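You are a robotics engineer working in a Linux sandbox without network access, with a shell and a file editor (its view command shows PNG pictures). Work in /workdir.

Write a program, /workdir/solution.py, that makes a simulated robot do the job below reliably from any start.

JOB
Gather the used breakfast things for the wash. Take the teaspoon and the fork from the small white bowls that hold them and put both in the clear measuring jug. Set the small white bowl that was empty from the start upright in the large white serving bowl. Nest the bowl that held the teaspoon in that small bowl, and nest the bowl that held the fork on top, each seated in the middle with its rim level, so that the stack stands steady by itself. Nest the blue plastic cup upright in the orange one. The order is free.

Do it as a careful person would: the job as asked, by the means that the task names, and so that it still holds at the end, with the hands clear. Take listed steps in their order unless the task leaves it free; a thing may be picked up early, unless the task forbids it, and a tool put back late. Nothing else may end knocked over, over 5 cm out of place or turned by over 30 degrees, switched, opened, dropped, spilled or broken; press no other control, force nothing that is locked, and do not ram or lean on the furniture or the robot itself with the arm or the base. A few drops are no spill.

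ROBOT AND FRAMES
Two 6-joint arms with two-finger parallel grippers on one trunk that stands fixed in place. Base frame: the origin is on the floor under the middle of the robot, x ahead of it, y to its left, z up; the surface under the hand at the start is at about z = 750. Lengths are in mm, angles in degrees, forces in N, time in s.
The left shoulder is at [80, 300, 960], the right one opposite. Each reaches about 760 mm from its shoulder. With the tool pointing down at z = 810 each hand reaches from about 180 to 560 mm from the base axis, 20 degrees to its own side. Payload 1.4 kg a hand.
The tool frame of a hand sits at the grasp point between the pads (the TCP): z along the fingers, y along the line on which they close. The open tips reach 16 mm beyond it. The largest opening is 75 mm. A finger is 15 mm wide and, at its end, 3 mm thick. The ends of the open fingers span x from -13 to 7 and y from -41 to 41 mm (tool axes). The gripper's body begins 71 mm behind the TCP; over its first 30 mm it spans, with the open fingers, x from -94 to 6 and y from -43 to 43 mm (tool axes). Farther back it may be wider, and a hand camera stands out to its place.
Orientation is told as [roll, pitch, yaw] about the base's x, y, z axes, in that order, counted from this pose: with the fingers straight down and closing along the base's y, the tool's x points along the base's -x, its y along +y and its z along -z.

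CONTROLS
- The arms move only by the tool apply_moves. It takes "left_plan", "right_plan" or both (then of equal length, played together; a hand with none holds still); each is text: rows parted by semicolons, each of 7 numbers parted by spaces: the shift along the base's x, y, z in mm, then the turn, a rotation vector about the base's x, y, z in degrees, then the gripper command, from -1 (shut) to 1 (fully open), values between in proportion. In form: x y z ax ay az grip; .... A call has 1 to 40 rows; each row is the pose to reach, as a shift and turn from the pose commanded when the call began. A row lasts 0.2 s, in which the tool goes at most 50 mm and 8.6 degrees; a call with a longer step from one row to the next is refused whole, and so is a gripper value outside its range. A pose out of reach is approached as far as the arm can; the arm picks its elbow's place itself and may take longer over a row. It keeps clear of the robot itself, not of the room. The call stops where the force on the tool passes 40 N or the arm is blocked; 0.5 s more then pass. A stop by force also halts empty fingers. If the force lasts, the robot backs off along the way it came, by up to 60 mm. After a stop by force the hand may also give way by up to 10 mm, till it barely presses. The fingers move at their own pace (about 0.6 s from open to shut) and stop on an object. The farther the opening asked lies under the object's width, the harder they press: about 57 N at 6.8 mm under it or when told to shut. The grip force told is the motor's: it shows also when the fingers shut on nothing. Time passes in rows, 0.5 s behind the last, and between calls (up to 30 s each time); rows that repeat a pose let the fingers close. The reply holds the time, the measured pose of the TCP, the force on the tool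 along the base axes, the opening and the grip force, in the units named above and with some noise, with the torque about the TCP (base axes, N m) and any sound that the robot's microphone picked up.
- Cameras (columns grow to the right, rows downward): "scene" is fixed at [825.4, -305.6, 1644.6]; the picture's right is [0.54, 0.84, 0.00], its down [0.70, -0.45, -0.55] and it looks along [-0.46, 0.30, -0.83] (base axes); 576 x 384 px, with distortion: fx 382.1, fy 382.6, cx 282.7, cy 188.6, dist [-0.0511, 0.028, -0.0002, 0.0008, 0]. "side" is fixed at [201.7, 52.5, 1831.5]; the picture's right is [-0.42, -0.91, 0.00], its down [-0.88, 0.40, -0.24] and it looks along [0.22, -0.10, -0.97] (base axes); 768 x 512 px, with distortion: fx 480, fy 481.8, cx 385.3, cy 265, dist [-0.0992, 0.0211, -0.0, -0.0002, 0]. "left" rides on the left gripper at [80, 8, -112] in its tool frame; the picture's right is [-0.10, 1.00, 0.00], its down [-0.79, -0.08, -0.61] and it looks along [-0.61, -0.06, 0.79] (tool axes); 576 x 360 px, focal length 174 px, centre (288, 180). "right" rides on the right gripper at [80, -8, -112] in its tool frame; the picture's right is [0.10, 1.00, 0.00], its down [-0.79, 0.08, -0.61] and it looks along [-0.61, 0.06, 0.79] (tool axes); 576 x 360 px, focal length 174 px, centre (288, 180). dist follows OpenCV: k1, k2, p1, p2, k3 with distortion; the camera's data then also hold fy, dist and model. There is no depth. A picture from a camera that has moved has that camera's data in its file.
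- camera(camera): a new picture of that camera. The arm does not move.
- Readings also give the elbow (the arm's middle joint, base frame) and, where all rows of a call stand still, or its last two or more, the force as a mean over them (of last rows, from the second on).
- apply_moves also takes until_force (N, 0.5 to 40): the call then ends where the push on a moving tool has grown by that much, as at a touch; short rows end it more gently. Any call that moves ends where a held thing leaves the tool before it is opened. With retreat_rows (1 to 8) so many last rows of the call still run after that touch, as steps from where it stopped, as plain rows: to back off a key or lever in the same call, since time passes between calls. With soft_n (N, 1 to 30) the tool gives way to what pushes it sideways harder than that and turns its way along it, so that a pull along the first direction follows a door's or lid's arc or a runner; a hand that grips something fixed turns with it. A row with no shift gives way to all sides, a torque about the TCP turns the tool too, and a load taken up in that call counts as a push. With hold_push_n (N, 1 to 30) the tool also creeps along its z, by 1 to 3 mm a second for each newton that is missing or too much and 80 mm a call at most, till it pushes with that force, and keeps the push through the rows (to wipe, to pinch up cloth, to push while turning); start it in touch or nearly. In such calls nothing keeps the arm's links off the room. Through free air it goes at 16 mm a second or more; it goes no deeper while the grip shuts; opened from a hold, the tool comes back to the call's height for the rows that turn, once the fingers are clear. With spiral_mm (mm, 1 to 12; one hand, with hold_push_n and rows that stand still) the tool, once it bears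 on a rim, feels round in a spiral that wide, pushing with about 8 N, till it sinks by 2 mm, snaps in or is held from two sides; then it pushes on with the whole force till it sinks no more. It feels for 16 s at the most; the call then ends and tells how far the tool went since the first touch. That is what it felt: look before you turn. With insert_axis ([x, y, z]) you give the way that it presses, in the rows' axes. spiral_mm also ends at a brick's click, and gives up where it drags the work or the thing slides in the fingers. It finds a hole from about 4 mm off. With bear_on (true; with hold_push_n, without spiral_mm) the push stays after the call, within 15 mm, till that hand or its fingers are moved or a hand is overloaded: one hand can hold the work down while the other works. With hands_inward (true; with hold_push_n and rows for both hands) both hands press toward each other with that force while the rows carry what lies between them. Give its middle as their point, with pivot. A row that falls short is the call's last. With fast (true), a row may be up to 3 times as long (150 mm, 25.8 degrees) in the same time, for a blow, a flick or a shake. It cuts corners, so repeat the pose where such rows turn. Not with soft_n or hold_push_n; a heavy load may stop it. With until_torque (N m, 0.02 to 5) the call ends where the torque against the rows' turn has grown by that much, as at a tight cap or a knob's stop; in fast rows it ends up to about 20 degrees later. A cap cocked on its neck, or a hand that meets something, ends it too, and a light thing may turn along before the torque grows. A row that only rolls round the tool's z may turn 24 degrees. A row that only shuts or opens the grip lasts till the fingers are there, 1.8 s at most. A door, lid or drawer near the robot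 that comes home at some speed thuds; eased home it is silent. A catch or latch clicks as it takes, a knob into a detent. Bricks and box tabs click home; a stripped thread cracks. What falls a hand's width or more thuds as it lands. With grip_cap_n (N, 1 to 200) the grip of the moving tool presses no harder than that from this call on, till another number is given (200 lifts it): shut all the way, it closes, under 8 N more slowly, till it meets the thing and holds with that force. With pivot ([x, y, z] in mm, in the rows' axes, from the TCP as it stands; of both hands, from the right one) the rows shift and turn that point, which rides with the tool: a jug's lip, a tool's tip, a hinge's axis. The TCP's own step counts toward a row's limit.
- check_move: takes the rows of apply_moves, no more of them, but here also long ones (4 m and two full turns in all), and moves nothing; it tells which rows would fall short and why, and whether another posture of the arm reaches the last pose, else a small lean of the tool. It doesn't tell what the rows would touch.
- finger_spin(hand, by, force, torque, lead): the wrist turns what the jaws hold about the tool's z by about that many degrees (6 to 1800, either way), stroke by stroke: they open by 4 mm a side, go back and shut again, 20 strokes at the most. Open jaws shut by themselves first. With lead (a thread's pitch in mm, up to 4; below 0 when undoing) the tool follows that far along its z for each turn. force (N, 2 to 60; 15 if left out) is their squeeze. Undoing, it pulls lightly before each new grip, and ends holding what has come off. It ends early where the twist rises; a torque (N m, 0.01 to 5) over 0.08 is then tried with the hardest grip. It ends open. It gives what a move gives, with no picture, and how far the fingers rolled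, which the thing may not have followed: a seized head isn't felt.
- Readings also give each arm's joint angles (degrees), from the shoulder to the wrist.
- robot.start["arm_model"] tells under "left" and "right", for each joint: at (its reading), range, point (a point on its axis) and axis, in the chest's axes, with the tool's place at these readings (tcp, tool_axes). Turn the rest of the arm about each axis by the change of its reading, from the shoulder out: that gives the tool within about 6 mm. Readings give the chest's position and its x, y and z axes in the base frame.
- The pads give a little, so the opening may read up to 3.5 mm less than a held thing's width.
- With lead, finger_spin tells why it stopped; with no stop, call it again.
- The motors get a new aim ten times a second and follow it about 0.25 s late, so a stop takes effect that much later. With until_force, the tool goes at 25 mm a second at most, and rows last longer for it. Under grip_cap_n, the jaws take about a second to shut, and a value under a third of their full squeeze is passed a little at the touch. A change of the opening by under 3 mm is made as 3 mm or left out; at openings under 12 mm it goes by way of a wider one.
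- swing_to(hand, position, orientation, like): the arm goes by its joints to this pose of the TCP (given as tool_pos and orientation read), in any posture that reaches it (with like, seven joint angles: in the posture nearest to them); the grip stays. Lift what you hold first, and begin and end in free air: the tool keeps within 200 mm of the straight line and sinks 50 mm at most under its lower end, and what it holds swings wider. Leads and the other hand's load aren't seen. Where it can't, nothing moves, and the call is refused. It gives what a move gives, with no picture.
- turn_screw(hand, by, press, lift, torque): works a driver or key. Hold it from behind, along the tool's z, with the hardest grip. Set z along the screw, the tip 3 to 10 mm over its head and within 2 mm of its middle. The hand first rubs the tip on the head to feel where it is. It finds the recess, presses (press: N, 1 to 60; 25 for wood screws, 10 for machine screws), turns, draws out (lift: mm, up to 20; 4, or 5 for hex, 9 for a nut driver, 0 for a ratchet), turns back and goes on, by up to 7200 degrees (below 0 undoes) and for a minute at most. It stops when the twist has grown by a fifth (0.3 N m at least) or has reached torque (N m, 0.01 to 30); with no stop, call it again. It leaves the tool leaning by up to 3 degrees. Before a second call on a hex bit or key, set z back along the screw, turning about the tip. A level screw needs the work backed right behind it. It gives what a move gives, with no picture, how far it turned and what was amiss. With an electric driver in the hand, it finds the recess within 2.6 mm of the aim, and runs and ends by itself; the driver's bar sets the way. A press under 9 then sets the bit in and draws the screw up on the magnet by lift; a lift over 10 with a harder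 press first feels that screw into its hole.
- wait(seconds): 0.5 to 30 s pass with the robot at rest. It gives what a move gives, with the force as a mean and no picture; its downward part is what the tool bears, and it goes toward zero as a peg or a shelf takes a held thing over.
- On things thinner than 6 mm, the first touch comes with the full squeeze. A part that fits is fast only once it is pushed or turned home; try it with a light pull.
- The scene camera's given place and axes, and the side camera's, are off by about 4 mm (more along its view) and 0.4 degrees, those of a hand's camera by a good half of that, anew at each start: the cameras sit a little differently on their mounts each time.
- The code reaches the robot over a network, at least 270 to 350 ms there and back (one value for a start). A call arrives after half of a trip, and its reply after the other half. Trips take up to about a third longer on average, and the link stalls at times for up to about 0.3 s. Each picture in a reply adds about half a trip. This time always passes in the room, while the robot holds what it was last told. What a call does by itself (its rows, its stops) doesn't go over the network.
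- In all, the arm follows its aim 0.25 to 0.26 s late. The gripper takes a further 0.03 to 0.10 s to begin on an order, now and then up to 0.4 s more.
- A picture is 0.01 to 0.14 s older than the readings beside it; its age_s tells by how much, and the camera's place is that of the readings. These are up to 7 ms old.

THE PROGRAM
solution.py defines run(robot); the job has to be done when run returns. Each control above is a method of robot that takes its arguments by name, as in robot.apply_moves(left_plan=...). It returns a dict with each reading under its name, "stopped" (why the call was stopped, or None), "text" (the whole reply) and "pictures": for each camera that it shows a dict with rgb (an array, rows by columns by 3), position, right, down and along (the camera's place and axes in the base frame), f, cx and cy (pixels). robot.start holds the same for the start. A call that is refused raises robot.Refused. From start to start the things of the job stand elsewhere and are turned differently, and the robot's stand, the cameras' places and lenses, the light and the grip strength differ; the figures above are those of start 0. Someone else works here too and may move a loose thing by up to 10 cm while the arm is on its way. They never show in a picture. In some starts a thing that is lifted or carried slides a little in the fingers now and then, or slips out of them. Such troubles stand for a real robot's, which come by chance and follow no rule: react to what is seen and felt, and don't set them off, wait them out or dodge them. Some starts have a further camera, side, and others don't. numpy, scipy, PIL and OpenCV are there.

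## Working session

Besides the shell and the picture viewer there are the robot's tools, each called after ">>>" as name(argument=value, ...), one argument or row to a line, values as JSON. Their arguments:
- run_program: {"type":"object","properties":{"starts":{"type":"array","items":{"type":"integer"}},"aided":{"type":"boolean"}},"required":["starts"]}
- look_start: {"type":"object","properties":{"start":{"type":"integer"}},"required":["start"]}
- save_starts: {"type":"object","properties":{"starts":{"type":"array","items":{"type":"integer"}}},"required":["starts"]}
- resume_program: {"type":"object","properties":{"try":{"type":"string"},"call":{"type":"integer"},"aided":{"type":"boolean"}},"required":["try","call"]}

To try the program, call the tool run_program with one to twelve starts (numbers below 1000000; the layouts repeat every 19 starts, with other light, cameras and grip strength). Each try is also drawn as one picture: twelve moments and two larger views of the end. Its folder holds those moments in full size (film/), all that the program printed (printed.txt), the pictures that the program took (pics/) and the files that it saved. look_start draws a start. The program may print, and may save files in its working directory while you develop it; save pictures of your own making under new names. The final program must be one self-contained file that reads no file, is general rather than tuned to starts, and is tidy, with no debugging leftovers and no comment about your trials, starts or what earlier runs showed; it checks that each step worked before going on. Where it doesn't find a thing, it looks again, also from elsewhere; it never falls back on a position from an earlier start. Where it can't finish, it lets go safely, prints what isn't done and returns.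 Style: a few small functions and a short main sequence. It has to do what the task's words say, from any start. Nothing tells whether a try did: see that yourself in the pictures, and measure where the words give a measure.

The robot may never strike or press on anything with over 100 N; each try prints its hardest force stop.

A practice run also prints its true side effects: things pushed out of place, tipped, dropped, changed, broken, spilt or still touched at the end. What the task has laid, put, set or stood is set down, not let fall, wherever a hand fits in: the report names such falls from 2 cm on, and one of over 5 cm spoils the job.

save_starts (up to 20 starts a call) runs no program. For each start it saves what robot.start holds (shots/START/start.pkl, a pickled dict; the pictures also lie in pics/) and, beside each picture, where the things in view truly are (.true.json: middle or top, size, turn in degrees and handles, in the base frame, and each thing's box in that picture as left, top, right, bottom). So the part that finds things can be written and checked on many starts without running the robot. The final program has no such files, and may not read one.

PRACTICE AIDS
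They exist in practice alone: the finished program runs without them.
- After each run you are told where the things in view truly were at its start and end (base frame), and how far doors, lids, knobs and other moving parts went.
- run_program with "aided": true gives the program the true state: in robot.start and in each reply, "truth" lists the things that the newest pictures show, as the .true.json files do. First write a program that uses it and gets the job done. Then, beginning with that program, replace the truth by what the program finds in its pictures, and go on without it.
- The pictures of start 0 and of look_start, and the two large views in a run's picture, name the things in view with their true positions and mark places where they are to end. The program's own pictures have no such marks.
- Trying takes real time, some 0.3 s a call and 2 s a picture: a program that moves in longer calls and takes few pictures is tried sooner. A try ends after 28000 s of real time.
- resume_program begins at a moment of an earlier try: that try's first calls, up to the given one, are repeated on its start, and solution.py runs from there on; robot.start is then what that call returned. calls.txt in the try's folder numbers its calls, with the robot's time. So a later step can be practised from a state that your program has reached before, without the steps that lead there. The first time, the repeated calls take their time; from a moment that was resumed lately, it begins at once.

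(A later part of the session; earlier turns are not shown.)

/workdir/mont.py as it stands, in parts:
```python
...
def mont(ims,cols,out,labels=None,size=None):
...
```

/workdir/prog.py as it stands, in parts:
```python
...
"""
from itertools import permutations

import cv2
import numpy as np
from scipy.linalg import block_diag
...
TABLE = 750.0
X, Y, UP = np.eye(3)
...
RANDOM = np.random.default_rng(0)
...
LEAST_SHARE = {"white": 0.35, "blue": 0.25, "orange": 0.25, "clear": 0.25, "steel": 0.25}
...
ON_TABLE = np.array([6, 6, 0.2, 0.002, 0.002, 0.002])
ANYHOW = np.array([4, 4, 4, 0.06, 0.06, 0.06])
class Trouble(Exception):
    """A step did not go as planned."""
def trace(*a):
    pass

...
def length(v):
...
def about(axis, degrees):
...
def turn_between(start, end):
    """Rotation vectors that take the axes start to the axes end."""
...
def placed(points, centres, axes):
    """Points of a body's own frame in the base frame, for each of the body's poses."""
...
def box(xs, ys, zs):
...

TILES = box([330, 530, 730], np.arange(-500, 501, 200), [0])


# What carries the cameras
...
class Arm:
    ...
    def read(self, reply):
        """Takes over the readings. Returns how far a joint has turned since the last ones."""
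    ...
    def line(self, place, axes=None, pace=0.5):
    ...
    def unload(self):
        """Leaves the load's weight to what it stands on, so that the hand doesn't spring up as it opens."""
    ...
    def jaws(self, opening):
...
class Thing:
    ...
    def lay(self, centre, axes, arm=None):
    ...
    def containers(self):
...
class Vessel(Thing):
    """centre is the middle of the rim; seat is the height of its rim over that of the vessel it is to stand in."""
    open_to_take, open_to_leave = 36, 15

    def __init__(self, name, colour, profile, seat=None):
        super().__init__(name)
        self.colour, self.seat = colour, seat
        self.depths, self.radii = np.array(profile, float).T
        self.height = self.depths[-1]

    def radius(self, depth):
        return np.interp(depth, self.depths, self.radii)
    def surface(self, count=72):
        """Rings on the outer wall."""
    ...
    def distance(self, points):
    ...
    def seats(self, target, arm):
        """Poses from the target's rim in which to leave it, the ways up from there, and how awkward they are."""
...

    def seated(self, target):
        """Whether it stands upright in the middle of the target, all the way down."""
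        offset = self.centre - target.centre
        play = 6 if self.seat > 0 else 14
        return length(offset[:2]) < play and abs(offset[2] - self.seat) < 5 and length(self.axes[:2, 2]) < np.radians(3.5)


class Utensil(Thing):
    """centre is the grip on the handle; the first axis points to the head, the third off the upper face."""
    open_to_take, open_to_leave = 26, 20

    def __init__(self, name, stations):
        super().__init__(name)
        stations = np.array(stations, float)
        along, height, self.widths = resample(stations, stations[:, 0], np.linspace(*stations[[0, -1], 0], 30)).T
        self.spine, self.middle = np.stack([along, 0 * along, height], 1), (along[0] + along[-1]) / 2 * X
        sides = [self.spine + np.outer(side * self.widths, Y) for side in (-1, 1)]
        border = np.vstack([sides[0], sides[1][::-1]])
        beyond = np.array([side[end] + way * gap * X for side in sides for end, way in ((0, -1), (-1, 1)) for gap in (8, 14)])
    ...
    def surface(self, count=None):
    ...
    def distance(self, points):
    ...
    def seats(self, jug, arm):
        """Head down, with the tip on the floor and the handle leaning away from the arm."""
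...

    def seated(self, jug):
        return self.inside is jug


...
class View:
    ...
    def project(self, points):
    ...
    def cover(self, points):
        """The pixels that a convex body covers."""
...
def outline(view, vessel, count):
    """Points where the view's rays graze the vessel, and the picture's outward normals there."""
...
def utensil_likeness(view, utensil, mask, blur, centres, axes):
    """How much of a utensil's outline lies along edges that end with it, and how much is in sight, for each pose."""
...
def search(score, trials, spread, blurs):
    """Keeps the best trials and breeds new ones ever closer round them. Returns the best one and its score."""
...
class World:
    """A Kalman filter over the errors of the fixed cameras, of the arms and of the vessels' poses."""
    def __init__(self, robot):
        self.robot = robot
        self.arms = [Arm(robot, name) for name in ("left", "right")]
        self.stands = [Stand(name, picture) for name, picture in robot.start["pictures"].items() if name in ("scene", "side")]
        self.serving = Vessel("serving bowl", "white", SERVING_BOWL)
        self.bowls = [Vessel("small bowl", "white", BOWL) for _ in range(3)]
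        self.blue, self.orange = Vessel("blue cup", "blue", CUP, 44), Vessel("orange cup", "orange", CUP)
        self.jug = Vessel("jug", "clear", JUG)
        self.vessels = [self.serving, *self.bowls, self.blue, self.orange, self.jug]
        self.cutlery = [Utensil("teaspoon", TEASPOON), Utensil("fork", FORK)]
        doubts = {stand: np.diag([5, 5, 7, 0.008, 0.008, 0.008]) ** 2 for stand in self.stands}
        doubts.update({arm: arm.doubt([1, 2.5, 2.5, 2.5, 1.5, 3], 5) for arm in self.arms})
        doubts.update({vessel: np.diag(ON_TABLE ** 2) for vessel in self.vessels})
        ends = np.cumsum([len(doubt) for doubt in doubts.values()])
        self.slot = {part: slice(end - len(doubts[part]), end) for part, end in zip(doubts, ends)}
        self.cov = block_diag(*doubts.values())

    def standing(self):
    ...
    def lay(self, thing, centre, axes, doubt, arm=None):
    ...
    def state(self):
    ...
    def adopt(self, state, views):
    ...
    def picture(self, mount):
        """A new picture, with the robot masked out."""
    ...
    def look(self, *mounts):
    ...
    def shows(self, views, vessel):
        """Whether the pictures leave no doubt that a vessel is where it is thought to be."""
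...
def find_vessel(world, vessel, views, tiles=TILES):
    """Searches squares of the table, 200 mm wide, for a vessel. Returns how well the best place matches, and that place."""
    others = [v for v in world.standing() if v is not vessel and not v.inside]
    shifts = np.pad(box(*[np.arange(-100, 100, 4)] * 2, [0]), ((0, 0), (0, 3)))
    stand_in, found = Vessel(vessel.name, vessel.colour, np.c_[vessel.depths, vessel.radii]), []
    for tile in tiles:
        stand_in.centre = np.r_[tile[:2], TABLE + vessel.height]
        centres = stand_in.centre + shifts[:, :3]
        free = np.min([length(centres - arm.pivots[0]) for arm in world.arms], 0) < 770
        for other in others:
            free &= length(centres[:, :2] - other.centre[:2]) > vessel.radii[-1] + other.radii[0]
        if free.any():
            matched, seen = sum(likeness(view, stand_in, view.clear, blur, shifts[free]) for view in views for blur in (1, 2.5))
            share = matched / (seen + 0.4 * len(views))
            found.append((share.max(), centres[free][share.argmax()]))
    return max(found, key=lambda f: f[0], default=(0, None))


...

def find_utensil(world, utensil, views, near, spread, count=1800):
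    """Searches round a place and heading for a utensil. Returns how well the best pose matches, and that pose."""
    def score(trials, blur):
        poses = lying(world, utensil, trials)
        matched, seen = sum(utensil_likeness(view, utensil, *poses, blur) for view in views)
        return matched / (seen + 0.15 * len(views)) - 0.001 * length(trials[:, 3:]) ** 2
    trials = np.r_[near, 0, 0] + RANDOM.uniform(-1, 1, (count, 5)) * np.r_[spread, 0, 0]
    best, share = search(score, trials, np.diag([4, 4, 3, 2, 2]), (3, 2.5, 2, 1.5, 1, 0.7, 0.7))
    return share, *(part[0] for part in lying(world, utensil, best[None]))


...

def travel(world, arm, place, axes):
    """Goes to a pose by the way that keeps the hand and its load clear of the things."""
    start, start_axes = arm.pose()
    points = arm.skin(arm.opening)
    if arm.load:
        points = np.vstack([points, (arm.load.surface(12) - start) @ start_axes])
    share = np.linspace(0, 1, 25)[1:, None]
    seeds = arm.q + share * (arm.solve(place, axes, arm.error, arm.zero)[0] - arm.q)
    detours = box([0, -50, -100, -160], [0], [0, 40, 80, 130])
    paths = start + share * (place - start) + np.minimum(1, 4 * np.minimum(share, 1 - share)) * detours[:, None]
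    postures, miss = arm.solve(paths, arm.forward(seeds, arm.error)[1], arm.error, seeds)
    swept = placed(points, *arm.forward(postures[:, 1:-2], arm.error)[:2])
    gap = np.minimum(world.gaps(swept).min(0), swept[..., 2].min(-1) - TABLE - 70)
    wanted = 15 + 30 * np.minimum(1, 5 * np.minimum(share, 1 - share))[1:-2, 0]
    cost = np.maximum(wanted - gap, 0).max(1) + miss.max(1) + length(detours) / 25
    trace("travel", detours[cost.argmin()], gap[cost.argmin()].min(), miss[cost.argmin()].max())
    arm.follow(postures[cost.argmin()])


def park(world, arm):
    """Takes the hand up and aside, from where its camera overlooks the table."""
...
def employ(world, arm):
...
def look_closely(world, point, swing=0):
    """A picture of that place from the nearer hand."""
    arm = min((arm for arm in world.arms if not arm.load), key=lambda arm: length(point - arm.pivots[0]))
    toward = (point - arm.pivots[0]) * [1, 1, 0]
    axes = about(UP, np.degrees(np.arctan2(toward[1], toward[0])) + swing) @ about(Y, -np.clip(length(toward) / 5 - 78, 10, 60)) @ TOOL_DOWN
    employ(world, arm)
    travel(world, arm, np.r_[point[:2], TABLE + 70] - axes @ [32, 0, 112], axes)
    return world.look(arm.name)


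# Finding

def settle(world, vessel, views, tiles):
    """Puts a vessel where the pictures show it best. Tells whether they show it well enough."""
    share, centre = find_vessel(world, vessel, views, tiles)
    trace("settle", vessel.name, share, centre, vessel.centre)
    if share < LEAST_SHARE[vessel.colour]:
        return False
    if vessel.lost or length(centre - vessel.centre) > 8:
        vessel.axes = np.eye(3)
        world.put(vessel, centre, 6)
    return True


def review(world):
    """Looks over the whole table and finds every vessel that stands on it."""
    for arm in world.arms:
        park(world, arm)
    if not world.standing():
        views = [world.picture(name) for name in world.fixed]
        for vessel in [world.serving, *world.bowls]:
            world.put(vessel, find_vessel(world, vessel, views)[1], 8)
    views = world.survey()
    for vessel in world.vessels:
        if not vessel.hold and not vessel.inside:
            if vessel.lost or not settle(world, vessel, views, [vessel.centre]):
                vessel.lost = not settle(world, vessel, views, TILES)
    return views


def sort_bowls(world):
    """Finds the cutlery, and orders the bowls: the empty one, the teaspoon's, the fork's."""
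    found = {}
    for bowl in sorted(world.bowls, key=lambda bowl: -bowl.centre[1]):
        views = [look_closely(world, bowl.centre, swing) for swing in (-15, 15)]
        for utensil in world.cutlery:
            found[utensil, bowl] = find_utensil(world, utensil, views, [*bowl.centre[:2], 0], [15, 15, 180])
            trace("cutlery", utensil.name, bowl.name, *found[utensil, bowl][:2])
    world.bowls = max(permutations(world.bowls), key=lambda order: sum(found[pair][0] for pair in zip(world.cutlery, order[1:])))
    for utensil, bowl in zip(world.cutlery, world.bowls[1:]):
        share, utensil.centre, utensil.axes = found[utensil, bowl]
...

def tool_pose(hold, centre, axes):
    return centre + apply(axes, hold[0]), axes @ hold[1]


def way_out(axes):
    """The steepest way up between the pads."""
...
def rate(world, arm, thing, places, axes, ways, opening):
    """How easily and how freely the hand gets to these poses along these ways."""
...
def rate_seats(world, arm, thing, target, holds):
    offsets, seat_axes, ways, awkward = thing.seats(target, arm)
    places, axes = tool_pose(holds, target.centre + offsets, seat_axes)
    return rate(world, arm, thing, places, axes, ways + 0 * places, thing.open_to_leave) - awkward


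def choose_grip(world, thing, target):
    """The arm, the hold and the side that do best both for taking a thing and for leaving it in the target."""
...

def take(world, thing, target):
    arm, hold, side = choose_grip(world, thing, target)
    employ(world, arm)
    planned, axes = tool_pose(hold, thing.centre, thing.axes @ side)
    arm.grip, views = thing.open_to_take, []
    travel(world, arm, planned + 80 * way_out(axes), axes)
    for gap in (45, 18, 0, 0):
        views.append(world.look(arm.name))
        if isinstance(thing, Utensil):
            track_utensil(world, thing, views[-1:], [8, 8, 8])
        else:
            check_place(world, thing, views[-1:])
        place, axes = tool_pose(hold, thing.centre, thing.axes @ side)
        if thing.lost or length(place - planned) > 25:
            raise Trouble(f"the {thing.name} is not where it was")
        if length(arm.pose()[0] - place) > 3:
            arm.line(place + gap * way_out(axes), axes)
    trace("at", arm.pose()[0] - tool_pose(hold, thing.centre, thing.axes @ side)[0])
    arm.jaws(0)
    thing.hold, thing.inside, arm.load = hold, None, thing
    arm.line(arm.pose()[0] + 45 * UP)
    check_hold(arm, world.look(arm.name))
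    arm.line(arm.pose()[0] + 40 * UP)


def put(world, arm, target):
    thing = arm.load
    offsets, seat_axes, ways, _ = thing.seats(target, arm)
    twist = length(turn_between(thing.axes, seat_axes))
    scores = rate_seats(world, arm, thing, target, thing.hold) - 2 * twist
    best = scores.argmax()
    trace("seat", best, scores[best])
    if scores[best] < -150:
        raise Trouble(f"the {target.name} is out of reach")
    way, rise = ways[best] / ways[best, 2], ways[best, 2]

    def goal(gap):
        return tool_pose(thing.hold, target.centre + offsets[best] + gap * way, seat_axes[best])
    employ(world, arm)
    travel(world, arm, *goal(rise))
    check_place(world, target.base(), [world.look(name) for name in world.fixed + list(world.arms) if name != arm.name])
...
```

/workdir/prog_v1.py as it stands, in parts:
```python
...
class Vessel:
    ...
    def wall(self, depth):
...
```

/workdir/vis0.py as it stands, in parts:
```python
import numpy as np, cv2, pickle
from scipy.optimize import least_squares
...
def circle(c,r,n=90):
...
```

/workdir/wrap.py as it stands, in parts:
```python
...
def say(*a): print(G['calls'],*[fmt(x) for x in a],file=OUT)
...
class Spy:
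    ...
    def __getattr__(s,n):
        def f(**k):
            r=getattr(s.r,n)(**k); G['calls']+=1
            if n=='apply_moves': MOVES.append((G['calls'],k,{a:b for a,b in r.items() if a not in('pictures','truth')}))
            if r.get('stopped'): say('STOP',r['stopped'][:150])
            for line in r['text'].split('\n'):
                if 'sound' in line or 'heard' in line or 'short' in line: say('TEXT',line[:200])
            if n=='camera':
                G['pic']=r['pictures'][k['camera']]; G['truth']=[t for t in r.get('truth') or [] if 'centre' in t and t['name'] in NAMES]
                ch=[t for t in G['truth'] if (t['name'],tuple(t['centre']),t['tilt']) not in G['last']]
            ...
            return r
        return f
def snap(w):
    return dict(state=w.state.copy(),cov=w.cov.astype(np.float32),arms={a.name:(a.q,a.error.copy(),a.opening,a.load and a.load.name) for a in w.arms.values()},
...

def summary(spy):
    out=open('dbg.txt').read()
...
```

```bash
cd /workdir; python3 - <<'E'
s=open('prog.py').read()
def cut(a,b,new):
    global s
    i=s.index(a); j=s.index(b,i) if b else len(s); s=s[:i]+new+s[j:]
def rep(a,b):
    global s
    assert s.count(a)==1,(a,s.count(a)); s=s.replace(a,b)
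rep('''            share = matched / (seen + 0.4 * len(views))
''','''            share = matched / (seen + 0.4 * len(views)) + 0.06 * (not vessel.lost) * (length(centres[free] - vessel.centre) < 6)
''')
cut('def find_utensil(','def travel(','''def leaning(world, utensil, trials):
    """Poses in the jug, head down, against the wall. A trial is the tip's x and y, heading, extra height and roll."""
    tips = trials[:, :2] - world.jug.centre[:2]
    tips = np.c_[tips / np.maximum(1, length(tips) / 42)[:, None], 9 - world.jug.height + 2 * trials[:, 3]]
    heading = about(UP, trials[:, 2])
    along, across = (tips[:, None] @ heading)[:, 0, :2].T
    room = along + np.sqrt(53 ** 2 - across ** 2)
    lean = np.maximum(np.arctan2(room + 3, -tips[:, 2]), np.arcsin(room / np.ptp(utensil.spine[:, 0])))
    axes = heading @ about(Y, 90 - np.degrees(lean)) @ about(X, 36 * trials[:, 4])
    return world.jug.centre + tips - axes @ (utensil.spine[-1] * [1, 1, 0.3]), axes


def find_utensil(world, utensil, views, poses, near, spread, count=1800):
    """Searches round a place and heading for a utensil. Returns how well the best pose matches, and that pose."""
    others = [placed(u.margin, u.centre, u.axes) for u in world.cutlery if u is not utensil and not u.lost]
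    masks = [view.clear * np.prod([1 - view.cover(other) for other in others], 0, np.float32) for view in views]

    def score(trials, blur):
        pose = poses(world, utensil, trials)
        matched, seen = sum(utensil_likeness(view, utensil, mask, blur, *pose) for view, mask in zip(views, masks))
        strayed = np.minimum(length(trials[:, :3] - near) ** 2, 100) * (not utensil.lost)
        return matched / (seen + 0.15 * len(views)) - 0.0007 * length(trials[:, 3:]) ** 2 - 0.0004 * strayed
    trials = np.r_[near, 0, 0] + RANDOM.uniform(-1, 1, (count, 5)) * np.r_[spread, 0, 0] * RANDOM.choice([0.2, 1, 1], (count, 1))
    best, share = search(score, trials, np.diag([4, 4, 3, 2, 2]), (3, 2.5, 2, 1.5, 1, 0.7, 0.7))
    return share, *(part[0] for part in poses(world, utensil, best[None]))


# Moving

''')
rep('''    travel(world, arm, np.r_[point[:2], TABLE + 70] - axes @ [32, 0, 112], axes)
    return world.look(arm.name)
''','''    travel(world, arm, np.r_[point[:2], max(point[2], TABLE + 70)] - axes @ [32, 0, 112], axes)
    return world.look(arm)[0]
''')
cut('# Finding\n\ndef settle','def tool_pose(','''# Finding

def locate_vessel(world, vessel, views):
    """Finds a vessel on the table. A new place counts once a close look confirms it."""
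    for spot in LOOKOUTS:
        share, centre = find_vessel(world, vessel, views, TILES if vessel.lost else [vessel.centre])
        trace("settle", vessel.name, share, centre, vessel.centre)
        if share < LEAST_SHARE[vessel.colour]:
            vessel.lost = True
        elif not vessel.lost and length(centre - vessel.centre) < 8:
            return
        else:
            spot, shift = centre, centre - vessel.centre
            for inner in world.vessels + world.cutlery:
                if vessel in inner.containers():
                    world.lay(inner, inner.centre + shift, inner.axes, ANYHOW)
            world.lay(vessel, centre, np.eye(3), ON_TABLE)
        views = [*views, look_closely(world, spot)]


def locate_utensil(world, utensil):
    """Looks for a utensil in the jug and round its last place, then farther off."""
    last = utensil.centre + utensil.axes @ utensil.middle
    utensil.lost = True
    for spot in [last, *sorted(TILES + TABLE * UP, key=lambda tile: length(tile - last))[:6]]:
        views = [look_closely(world, np.minimum(spot, [1e3, 1e3, TABLE + 120]), swing) for swing in (-15, 15)]
        in_jug = find_utensil(world, utensil, views, leaning, [*world.jug.centre[:2], 0], [42, 42, 180], 6000)
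        outside = find_utensil(world, utensil, views, lying, [*spot[:2], 0], [110, 110, 180], 15000)
        trace("search", utensil.name, "jug", *in_jug[:2], "outside", *outside[:2])
        share, centre, axes = max(in_jug, outside, key=lambda found: found[0])
        if share > LEAST_SHARE["steel"]:
            utensil.lay(centre, axes)
            middle = centre + axes @ utensil.middle
            bowls = [v for v in world.standing() if length((middle - v.centre)[:2]) < v.radii[0]]
            utensil.inside = world.jug if share == in_jug[0] else next((v for v in bowls if v is not world.jug), None)
            return


def track_utensil(world, utensil, views):
    middle, heading = utensil.centre + utensil.axes @ utensil.middle, np.degrees(np.arctan2(*utensil.axes[1::-1, 0]))
    share, centre, axes = find_utensil(world, utensil, views, lying, [*middle[:2], heading], [30, 30, 25])
    trace("track", utensil.name, share, centre, centre - utensil.centre, np.degrees(axes[2, 0]))
    utensil.lost = share < LEAST_SHARE["steel"]
    if not utensil.lost:
        utensil.lay(centre, axes)


def review(world):
    """Looks over the whole table and finds every vessel that stands on it."""
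    for arm in world.arms:
        park(world, arm)
    if not world.standing():
        views = [world.picture(stand) for stand in world.stands]
        for vessel in [world.serving, *world.bowls]:
            world.lay(vessel, find_vessel(world, vessel, views)[1], np.eye(3), ON_TABLE)
    views = world.look(*world.stands, *world.arms)
    for vessel in world.vessels:
        if not vessel.arm and not vessel.inside:
            locate_vessel(world, vessel, views)


def sort_bowls(world):
    """Finds the cutlery, and orders the bowls: the empty one, the teaspoon's, the fork's."""
    found = {}
    for bowl in sorted(world.bowls, key=lambda bowl: -bowl.centre[1]):
        views = [look_closely(world, bowl.centre, swing) for swing in (-15, 15)]
        for utensil in world.cutlery:
            found[utensil, bowl] = find_utensil(world, utensil, views, lying, [*bowl.centre[:2], 0], [15, 15, 180], 3000)
            trace("cutlery", utensil.name, *found[utensil, bowl][:2])
    world.bowls = max(permutations(world.bowls), key=lambda order: sum(found[pair][0] for pair in zip(world.cutlery, order[1:])))
    for utensil, bowl in zip(world.cutlery, world.bowls[1:]):
        utensil.lay(*found[utensil, bowl][1:])
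        utensil.inside, utensil.lost, bowl.name = bowl, found[utensil, bowl][0] < LEAST_SHARE["steel"], f"{utensil.name}'s bowl"
    for bowl, seat in zip(world.bowls, (-24, 25, 25)):
        bowl.seat = seat


# Taking and putting

''')
rep('''TILES = box([330, 530, 730], np.arange(-500, 501, 200), [0])
''','''TILES = box([330, 530, 730], np.arange(-500, 501, 200), [0])
LOOKOUTS = box([450, 650], [-300, 0, 300], [TABLE + 150])
''')
rep('''    return rate(world, arm, thing, places, axes, ways + 0 * places, thing.open_to_leave) - awkward
''','''    for other in world.cutlery:
        if other.inside is target and other is not thing and isinstance(thing, Utensil):
            swept = placed(thing.spine, target.centre + offsets + np.multiply.outer([0, 0.2, 0.4, 0.6], ways), seat_axes)
            awkward = awkward + 2 * np.maximum(12 - other.distance(swept).min((0, 2)), 0)
    return rate(world, arm, thing, places, axes, ways + 0 * places, thing.open_to_leave) - awkward
''')
cut('def take(',None,'''def take(world, thing, target):
    arm, hold, side = choose_grip(world, thing, target)
    employ(world, arm)
    planned, axes = tool_pose(hold, thing.centre, thing.axes @ side)
    arm.grip, views = thing.open_to_take, []
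    travel(world, arm, planned + 80 * way_out(axes), axes)
    for gap in (45, 18, 0, 0, 0):
        views += world.look(arm)
        if isinstance(thing, Utensil) and views[-1].good:
            track_utensil(world, thing, [view for view in views if view.good][-2:])
        place, axes = tool_pose(hold, thing.centre, thing.axes @ side)
        vessel = thing if isinstance(thing, Vessel) else thing.inside
        if thing.lost or length(place - planned) > 25 or vessel and not world.shows(views[-1:], vessel):
            raise Trouble(f"the {thing.name} is not where it was")
        place[2] = max(place[2], TABLE + 15)
        if length(arm.pose()[0] - place) < 3.5:
            break
        arm.line(place + gap * way_out(axes), axes)
    trace("at", arm.pose()[0] - place)
    if length(arm.pose()[0] - place) > 10:
        raise Trouble(f"the hand does not get to the {thing.name}")
    arm.jaws(0)
    place, axes = arm.pose()
    world.lay(thing, place - axes @ hold[1].T @ hold[0], axes @ hold[1].T, ANYHOW, arm)
    thing.inside = None
    arm.line(place + 45 * UP)
    if isinstance(thing, Vessel):
        world.look(arm, *world.stands)
    arm.line(arm.pose()[0] + 40 * UP)


def put(world, thing, target):
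    arm = thing.arm
    offsets, seat_axes, ways, _ = thing.seats(target, arm)
    scores = rate_seats(world, arm, thing, target, thing.hold()) - 2 * length(turn_between(thing.axes, seat_axes))
    best = scores.argmax()
    trace("seat", best, scores[best])
    if scores[best] < -150:
        raise Trouble(f"the {target.name} is out of reach")

    def goal(gap):
        return tool_pose(thing.hold(), target.centre + offsets[best] + gap * ways[best] / ways[best, 2], seat_axes[best])
    employ(world, arm)
    travel(world, arm, *goal(ways[best, 2]))
    if not world.shows(world.look(*world.stands, *world.arms), [target, *target.containers()][-1]):
        raise Trouble(f"the {target.name} is not where it was")
    thing.inside = target
    for gap in thing.stages():
        for _ in range(3):
            arm.line(*goal(gap), pace=0.35)
            world.look(arm, *world.stands)
            miss = arm.pose()[0] - goal(gap)[0]
            trace("off", gap, miss, np.degrees(thing.axes[:2, 2]))
            if length(miss[:2]) < thing.leeway or gap < 5:
                break
        if miss[2] > 14:
            break
    if gap + miss[2] > thing.highest_release:
        raise Trouble(f"the {thing.name} does not go down into the {target.name}")
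    let_go(world, thing)
    if isinstance(thing, Vessel):
        world.look(arm, *world.stands)
        trace("end", thing.centre - target.centre, np.degrees(thing.axes[:2, 2]))
    else:
        thing.lost = True


def let_go(world, thing):
    arm = thing.arm
    arm.unload()
    world.lay(thing, thing.centre, thing.axes, ANYHOW)
    arm.jaws(thing.open_to_leave)
    place, axes = arm.pose()
    arm.line(place + 35 * way_out(axes))
    arm.line(arm.pose()[0] + 55 * UP)


def back_off(world):
    """Lifts the hands, and what they hold, clear of all things."""
    for arm in world.arms:
        with suppress(Trouble, world.robot.Refused):
            arm.grip = arm.grip if arm.load else max(arm.grip, 20)
            place, axes = arm.pose()
            lowest = arm.load.surface()[:, 2].min() if arm.load else place[2] - 20
            if arm.load:
                arm.load.inside = None
            if lowest < TABLE + 160:
                arm.line(place + 35 * (UP if arm.load else way_out(axes)))
                arm.line(arm.pose()[0] + (TABLE + 160 - lowest - 20) * UP)


def carry_out(world, thing, target):
    """Brings a thing into the target, and tries again until it is seen to be well in place there."""
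    for attempt in range(6):
        try:
            review(world)
            if thing.lost and isinstance(thing, Utensil):
                locate_utensil(world, thing)
            if thing.lost or target.lost:
                continue
            trace("state", thing.name, thing.centre - target.centre, np.degrees(thing.axes[:2, 2]))
            if thing.inside is target and thing.seated(target):
                return True
            if not thing.arm:
                take(world, thing, target)
            put(world, thing, target)
        except (Trouble, world.robot.Refused) as trouble:
            trace("TROUBLE", trouble)
            back_off(world)
    return False


def run(robot):
    world = World(robot)
    review(world)
    sort_bowls(world)
    steps = [(utensil, world.jug) for utensil in world.cutlery[::-1]]
    steps += [*zip(world.bowls, [world.serving, *world.bowls]), (world.blue, world.orange)]
    for thing, target in steps:
        trace("STEP", thing.name)
        if not carry_out(world, thing, target):
            print("Not done:", thing.name)
            break
''')
rep("from itertools import","from contextlib import suppress\nfrom itertools import")
rep("    open_to_take, open_to_leave = 36, 15\n","    open_to_take, open_to_leave, leeway, highest_release = 36, 15, 3.5, 10\n")
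rep("    open_to_take, open_to_leave = 26, 20\n","    open_to_take, open_to_leave, leeway, highest_release = 26, 20, 8, 40\n")
rep('''    def seated(self, target):''','''    def stages(self):
        """The heights over its seat at which to look on the way down."""
        return self.height - self.seat + 12, self.height - self.seat - 15, 12, -4

    def seated(self, target):''')
rep('''    def seated(self, jug):''','''    def stages(self):
        return 145, 95, 50, 22, 0

    def seated(self, jug):''')
rep('''        self.robot = robot
        self.arms = [''','''        self.robot = robot
        self.arms = [''')
open('prog.py','w').write(s)

w=open('wrap.py').read()
i=w.index('def snap(w)'); j=w.index('def summary')
w=w[:i]+'''def things(w):
    if 'list' not in G: G['list']=w.vessels+w.cutlery
    return G['list']
def snap(w):
    T=things(w); ix=lambda t: None if t is None else T.index(t)
    return dict(state=w.state(),cov=w.cov.astype(np.float32),arms=[(a.q,a.opening,a.seen_at) for a in w.arms],
        things=[(t.laid,t.arm and w.arms.index(t.arm),ix(t.inside),getattr(t,'seat',None),t.lost) for t in T])
def run(robot,main=None,side=None):
    import os
    if side is None: side=int(os.getcwd().split('start')[-1])%3==0
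    spy=Spy(robot,side); pic=P.World.picture; look=P.World.look
    def pic2(w,mount):
        v=pic(w,mount); things(w); G['world']=w
        v.item=dict(cam=mount.name,pic=G['pic'],truth=G['truth'],call=G['calls']); return v
    def look2(w,*mounts):
        before=snap(w); p0=[a.pose()[0] for a in w.arms]; views=look(w,*mounts)
        ITEMS.append(dict(call=G['calls'],before=before,after=snap(w),views=[v.item for v in views]))
        out=[]
        for v in views:
            a=v.mount; out+=[a.name[:2]+('' if v.good else ' BAD')]
            if a in w.arms and len(views)<4 and a is mounts[0]: out+=[a.pose()[0],'d',a.pose()[0]-p0[w.arms.index(a)],'o',a.opening]
            out+=[f"{v.share(w.standing()):.2f}"]+[f"h{v.share([t]):.2f}" for t in w.vessels if t.arm]
        say('   look',*out)
        return views
    P.World.picture=pic2; P.World.look=look2
    t0=time.process_time()
    try: (main or P.run)(spy)
    except Exception: say(traceback.format_exc()[-1500:]); print('EXCEPTION',traceback.format_exc()[-200:])
    import resource; say('cpu',time.process_time()-t0,'MB',resource.getrusage(0).ru_maxrss//1000)
    summary(spy)
    for it in ITEMS:
        for v in it['views']: v['pic']=dict(v['pic'],rgb=v['pic']['rgb'])
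    pickle.dump(dict(start=robot.start,items=ITEMS,moves=MOVES,side=side),open('log.pkl','wb'))

'''+w[j:]
w=w.replace("G['pic']=r['pictures'][k['camera']];","G['pic']=dict(r['pictures'][k['camera']]); G['pic']['rgb']=cv2.imencode('.png',np.asarray(G['pic']['rgb']),[cv2.IMWRITE_PNG_COMPRESSION,1])[1];").replace("import numpy as np","import numpy as np, cv2")
w=w.replace('''    for it in ITEMS:
        for v in it['views']: v['pic']=dict(v['pic'],rgb=v['pic']['rgb'])
''','')
open('wrap.py','w').write(w)
E
cp replay.py replay_old.py; sed -i 's/import pickle,cv2,numpy as np,prog as P/import pickle,cv2,numpy as np,prog_v3 as P/' replay_old.py
cat > replay.py <<'E'
# offline helpers on logged runs (020 on)
import pickle,cv2,numpy as np,prog as P
from mont import mont
np.set_printoptions(precision=1,suppress=True,linewidth=220,legacy='1.25')
def load(run): return pickle.load(open(run if run[0]=='/' else f'/workdir/runs/{run}/log.pkl','rb'))
class Fake:
    def __init__(s,L):
        s.start=dict(L['start']); s.start['pictures']={k:v for k,v in s.start['pictures'].items() if L['side'] or k!='side'}; s.pics={}
    def camera(s,camera): return {'pictures':s.pics}
def world(L,it,when='after'):
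    w=P.World(Fake(L)); S=it[when]; T=w.vessels+w.cutlery; w.cov=S['cov'].astype(float)
    for a,(q,o,seen) in zip(w.arms,S['arms']): a.q,a.opening,a.seen_at=q,o,seen
    for t,(laid,arm,inside,seat,lost) in zip(T,S['things']):
        t.laid,t.arm,t.inside,t.lost=laid,None if arm is None else w.arms[arm],None if inside is None else T[inside],lost
        if t.arm: t.arm.load=t
        if seat is not None: t.seat=seat
    w.adopt(S['state'].copy(),[]); views=[]
    for v in it['views']:
        w.robot.pics={v['cam']:dict(v['pic'],rgb=cv2.imdecode(v['pic']['rgb'],1))}
        views.append(w.picture(next(m for m in w.stands+w.arms if m.name==v['cam'])))
    return w,views
def draw(w,v,k=2,mask=False):
    im=np.uint8(np.clip(v.rgb[...,::-1],0,255))
    if mask: im[v.clear<.5]//=2
    im=cv2.resize(im,None,fx=k,fy=k,interpolation=cv2.INTER_CUBIC)
    for t in w.vessels+w.cutlery:
        if t.lost: continue
        pts=t.surface() if t in w.cutlery else np.vstack([t.surface(24)[:24],P.outline(v,t,24)[0]])
        for p in (v.project(pts)+.5)*k-.5:
            if abs(p).max()<4000: cv2.circle(im,tuple(np.int32(p.round())),2,(255,0,255) if t in w.vessels else (0,0,255) if t.name=='fork' else (0,255,0),-1)
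    return im
if __name__=='__main__':
    # replay.py RUN out cols call[:cam] ...
    import sys
    L=load(sys.argv[1]); ims=[]; lab=[]
    for c in sys.argv[4:]:
        n,_,cam=c.partition(':'); it=min(L['items'],key=lambda it:abs(it['call']-int(n))); w,views=world(L,it)
        for v in views:
            if v.mount.name.startswith(cam) and (cam or v is views[0]): ims.append(draw(w,v)); lab.append(f"{it['call']} {v.mount.name}")
    cols=int(sys.argv[3]); W=min(1000,1500//cols); mont(ims,cols,sys.argv[2],lab,(W,W*360//576))
E
cat > lg.sh <<'E'
# lg.sh RUN from to [width]
f=runs/$1/dbg.txt; [ -f $f ] || f=/tmp/mock_start$1/dbg.txt
awk -v a=$2 -v b=$3 '($1+0>=a && $1+0<=b) || $1!~/^[0-9]/' $f | grep -v "${5:-settle\| shows \|travel}" | sed 's/  */ /g; s/\[ /[/g; s/ \]/]/g' | cut -c1-${4:-150}
E
time python3 mock.py 2; tail -3 /tmp/mock_start2/dbg.txt;  grep "TROUBLE\|search\|state" /tmp/mock_start2/dbg.txt
```

```text
Not done: teaspoon
calls 339 troubles 5 BAD 0 stops 0
teaspoon [ 606.  -77. 1018.]; jug [578. -59. 895.]; fork [581. -44. 900.]; bowl [380. 240. 817.]; serving [600. 250. 849.]; bowl [380.  30. 817.]; bowl [ 400. -180.  817.]; cup [ 591. -304.  850.]; cup [ 645. -205.  850.]; 
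335 off 50 [ 7.8 -7.4 24.2] [-51.2 -22.7]
335 TROUBLE the teaspoon does not go down into the jug
339 cpu 136.9 MB 793
44 state fork [-174.2  -75.1  -73.2] [ 0.  -0.1]
104 search fork jug 0.35 [604.  -21.1 886.3] outside 0.24 [567.8  35.2 868. ]
104 state fork [26.5 37.2 -8.3] [37.7 30.2]
109 state teaspoon [-194.8  129.8  -86.6] [-0.   0.5]
135 TROUBLE the teaspoon does not go down into the jug
140 state teaspoon [-283.8  403.3  148.2] [-36.2  17.8]
195 search teaspoon jug 0.48 [615.9 -95.  875.5] outside 0.61 [605.  -96.3 879.8]
195 state teaspoon [ 27.5 -38.1 -14.8] [-47.5  30.4]
221 TROUBLE the teaspoon does not go down into the jug
226 state teaspoon [-283.7 -287.6  159.7] [-41.6 -20.3]
251 TROUBLE the teaspoon does not go down into the jug
260 state teaspoon [-292.1 -286.1  155. ] [-41.5 -19.5]
285 TROUBLE the teaspoon does not go down into the jug
294 state teaspoon [-292.2 -285.1  152.5] [-41.5 -19.6]
335 TROUBLE the teaspoon does not go down into the jug
real	1m39.924s
user	2m14.448s
sys	0m3.529s
```

```bash
cd /workdir; ls; wc -l prog.py wrap.py mock.py replay.py
```

```text
__pycache__
a.txt
an1.pkl
an1.py
an10.py
an11.py
an12.py
an13.py
an14.py
an15.py
an16.py
an17.py
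an18.py
an19.py
an2.pkl
an2.py
an20.py
an21.py
an22.py
an23.py
an24.py
an3.py
an4.py
an5.py
an6.py
an7.py
an8.py
an9.pkl
an9.py
an9.txt
b.txt
core.py
dev.py
devlib.py
kin.py
last.sh
lay.py
lg.sh
mock.py
mont.py
mv.py
pics
prog.py
prog_lower.py
prog_v1.py
prog_v2.py
prog_v3.py
replay.py
replay_old.py
runs
see.py
shots
show.py
solution.py
start0
truth_all.txt
v1.py
vis0.py
vis1.py
viz
wrap.py
 1050 prog.py
   64 wrap.py
   92 mock.py
   40 replay.py
 1246 total
```

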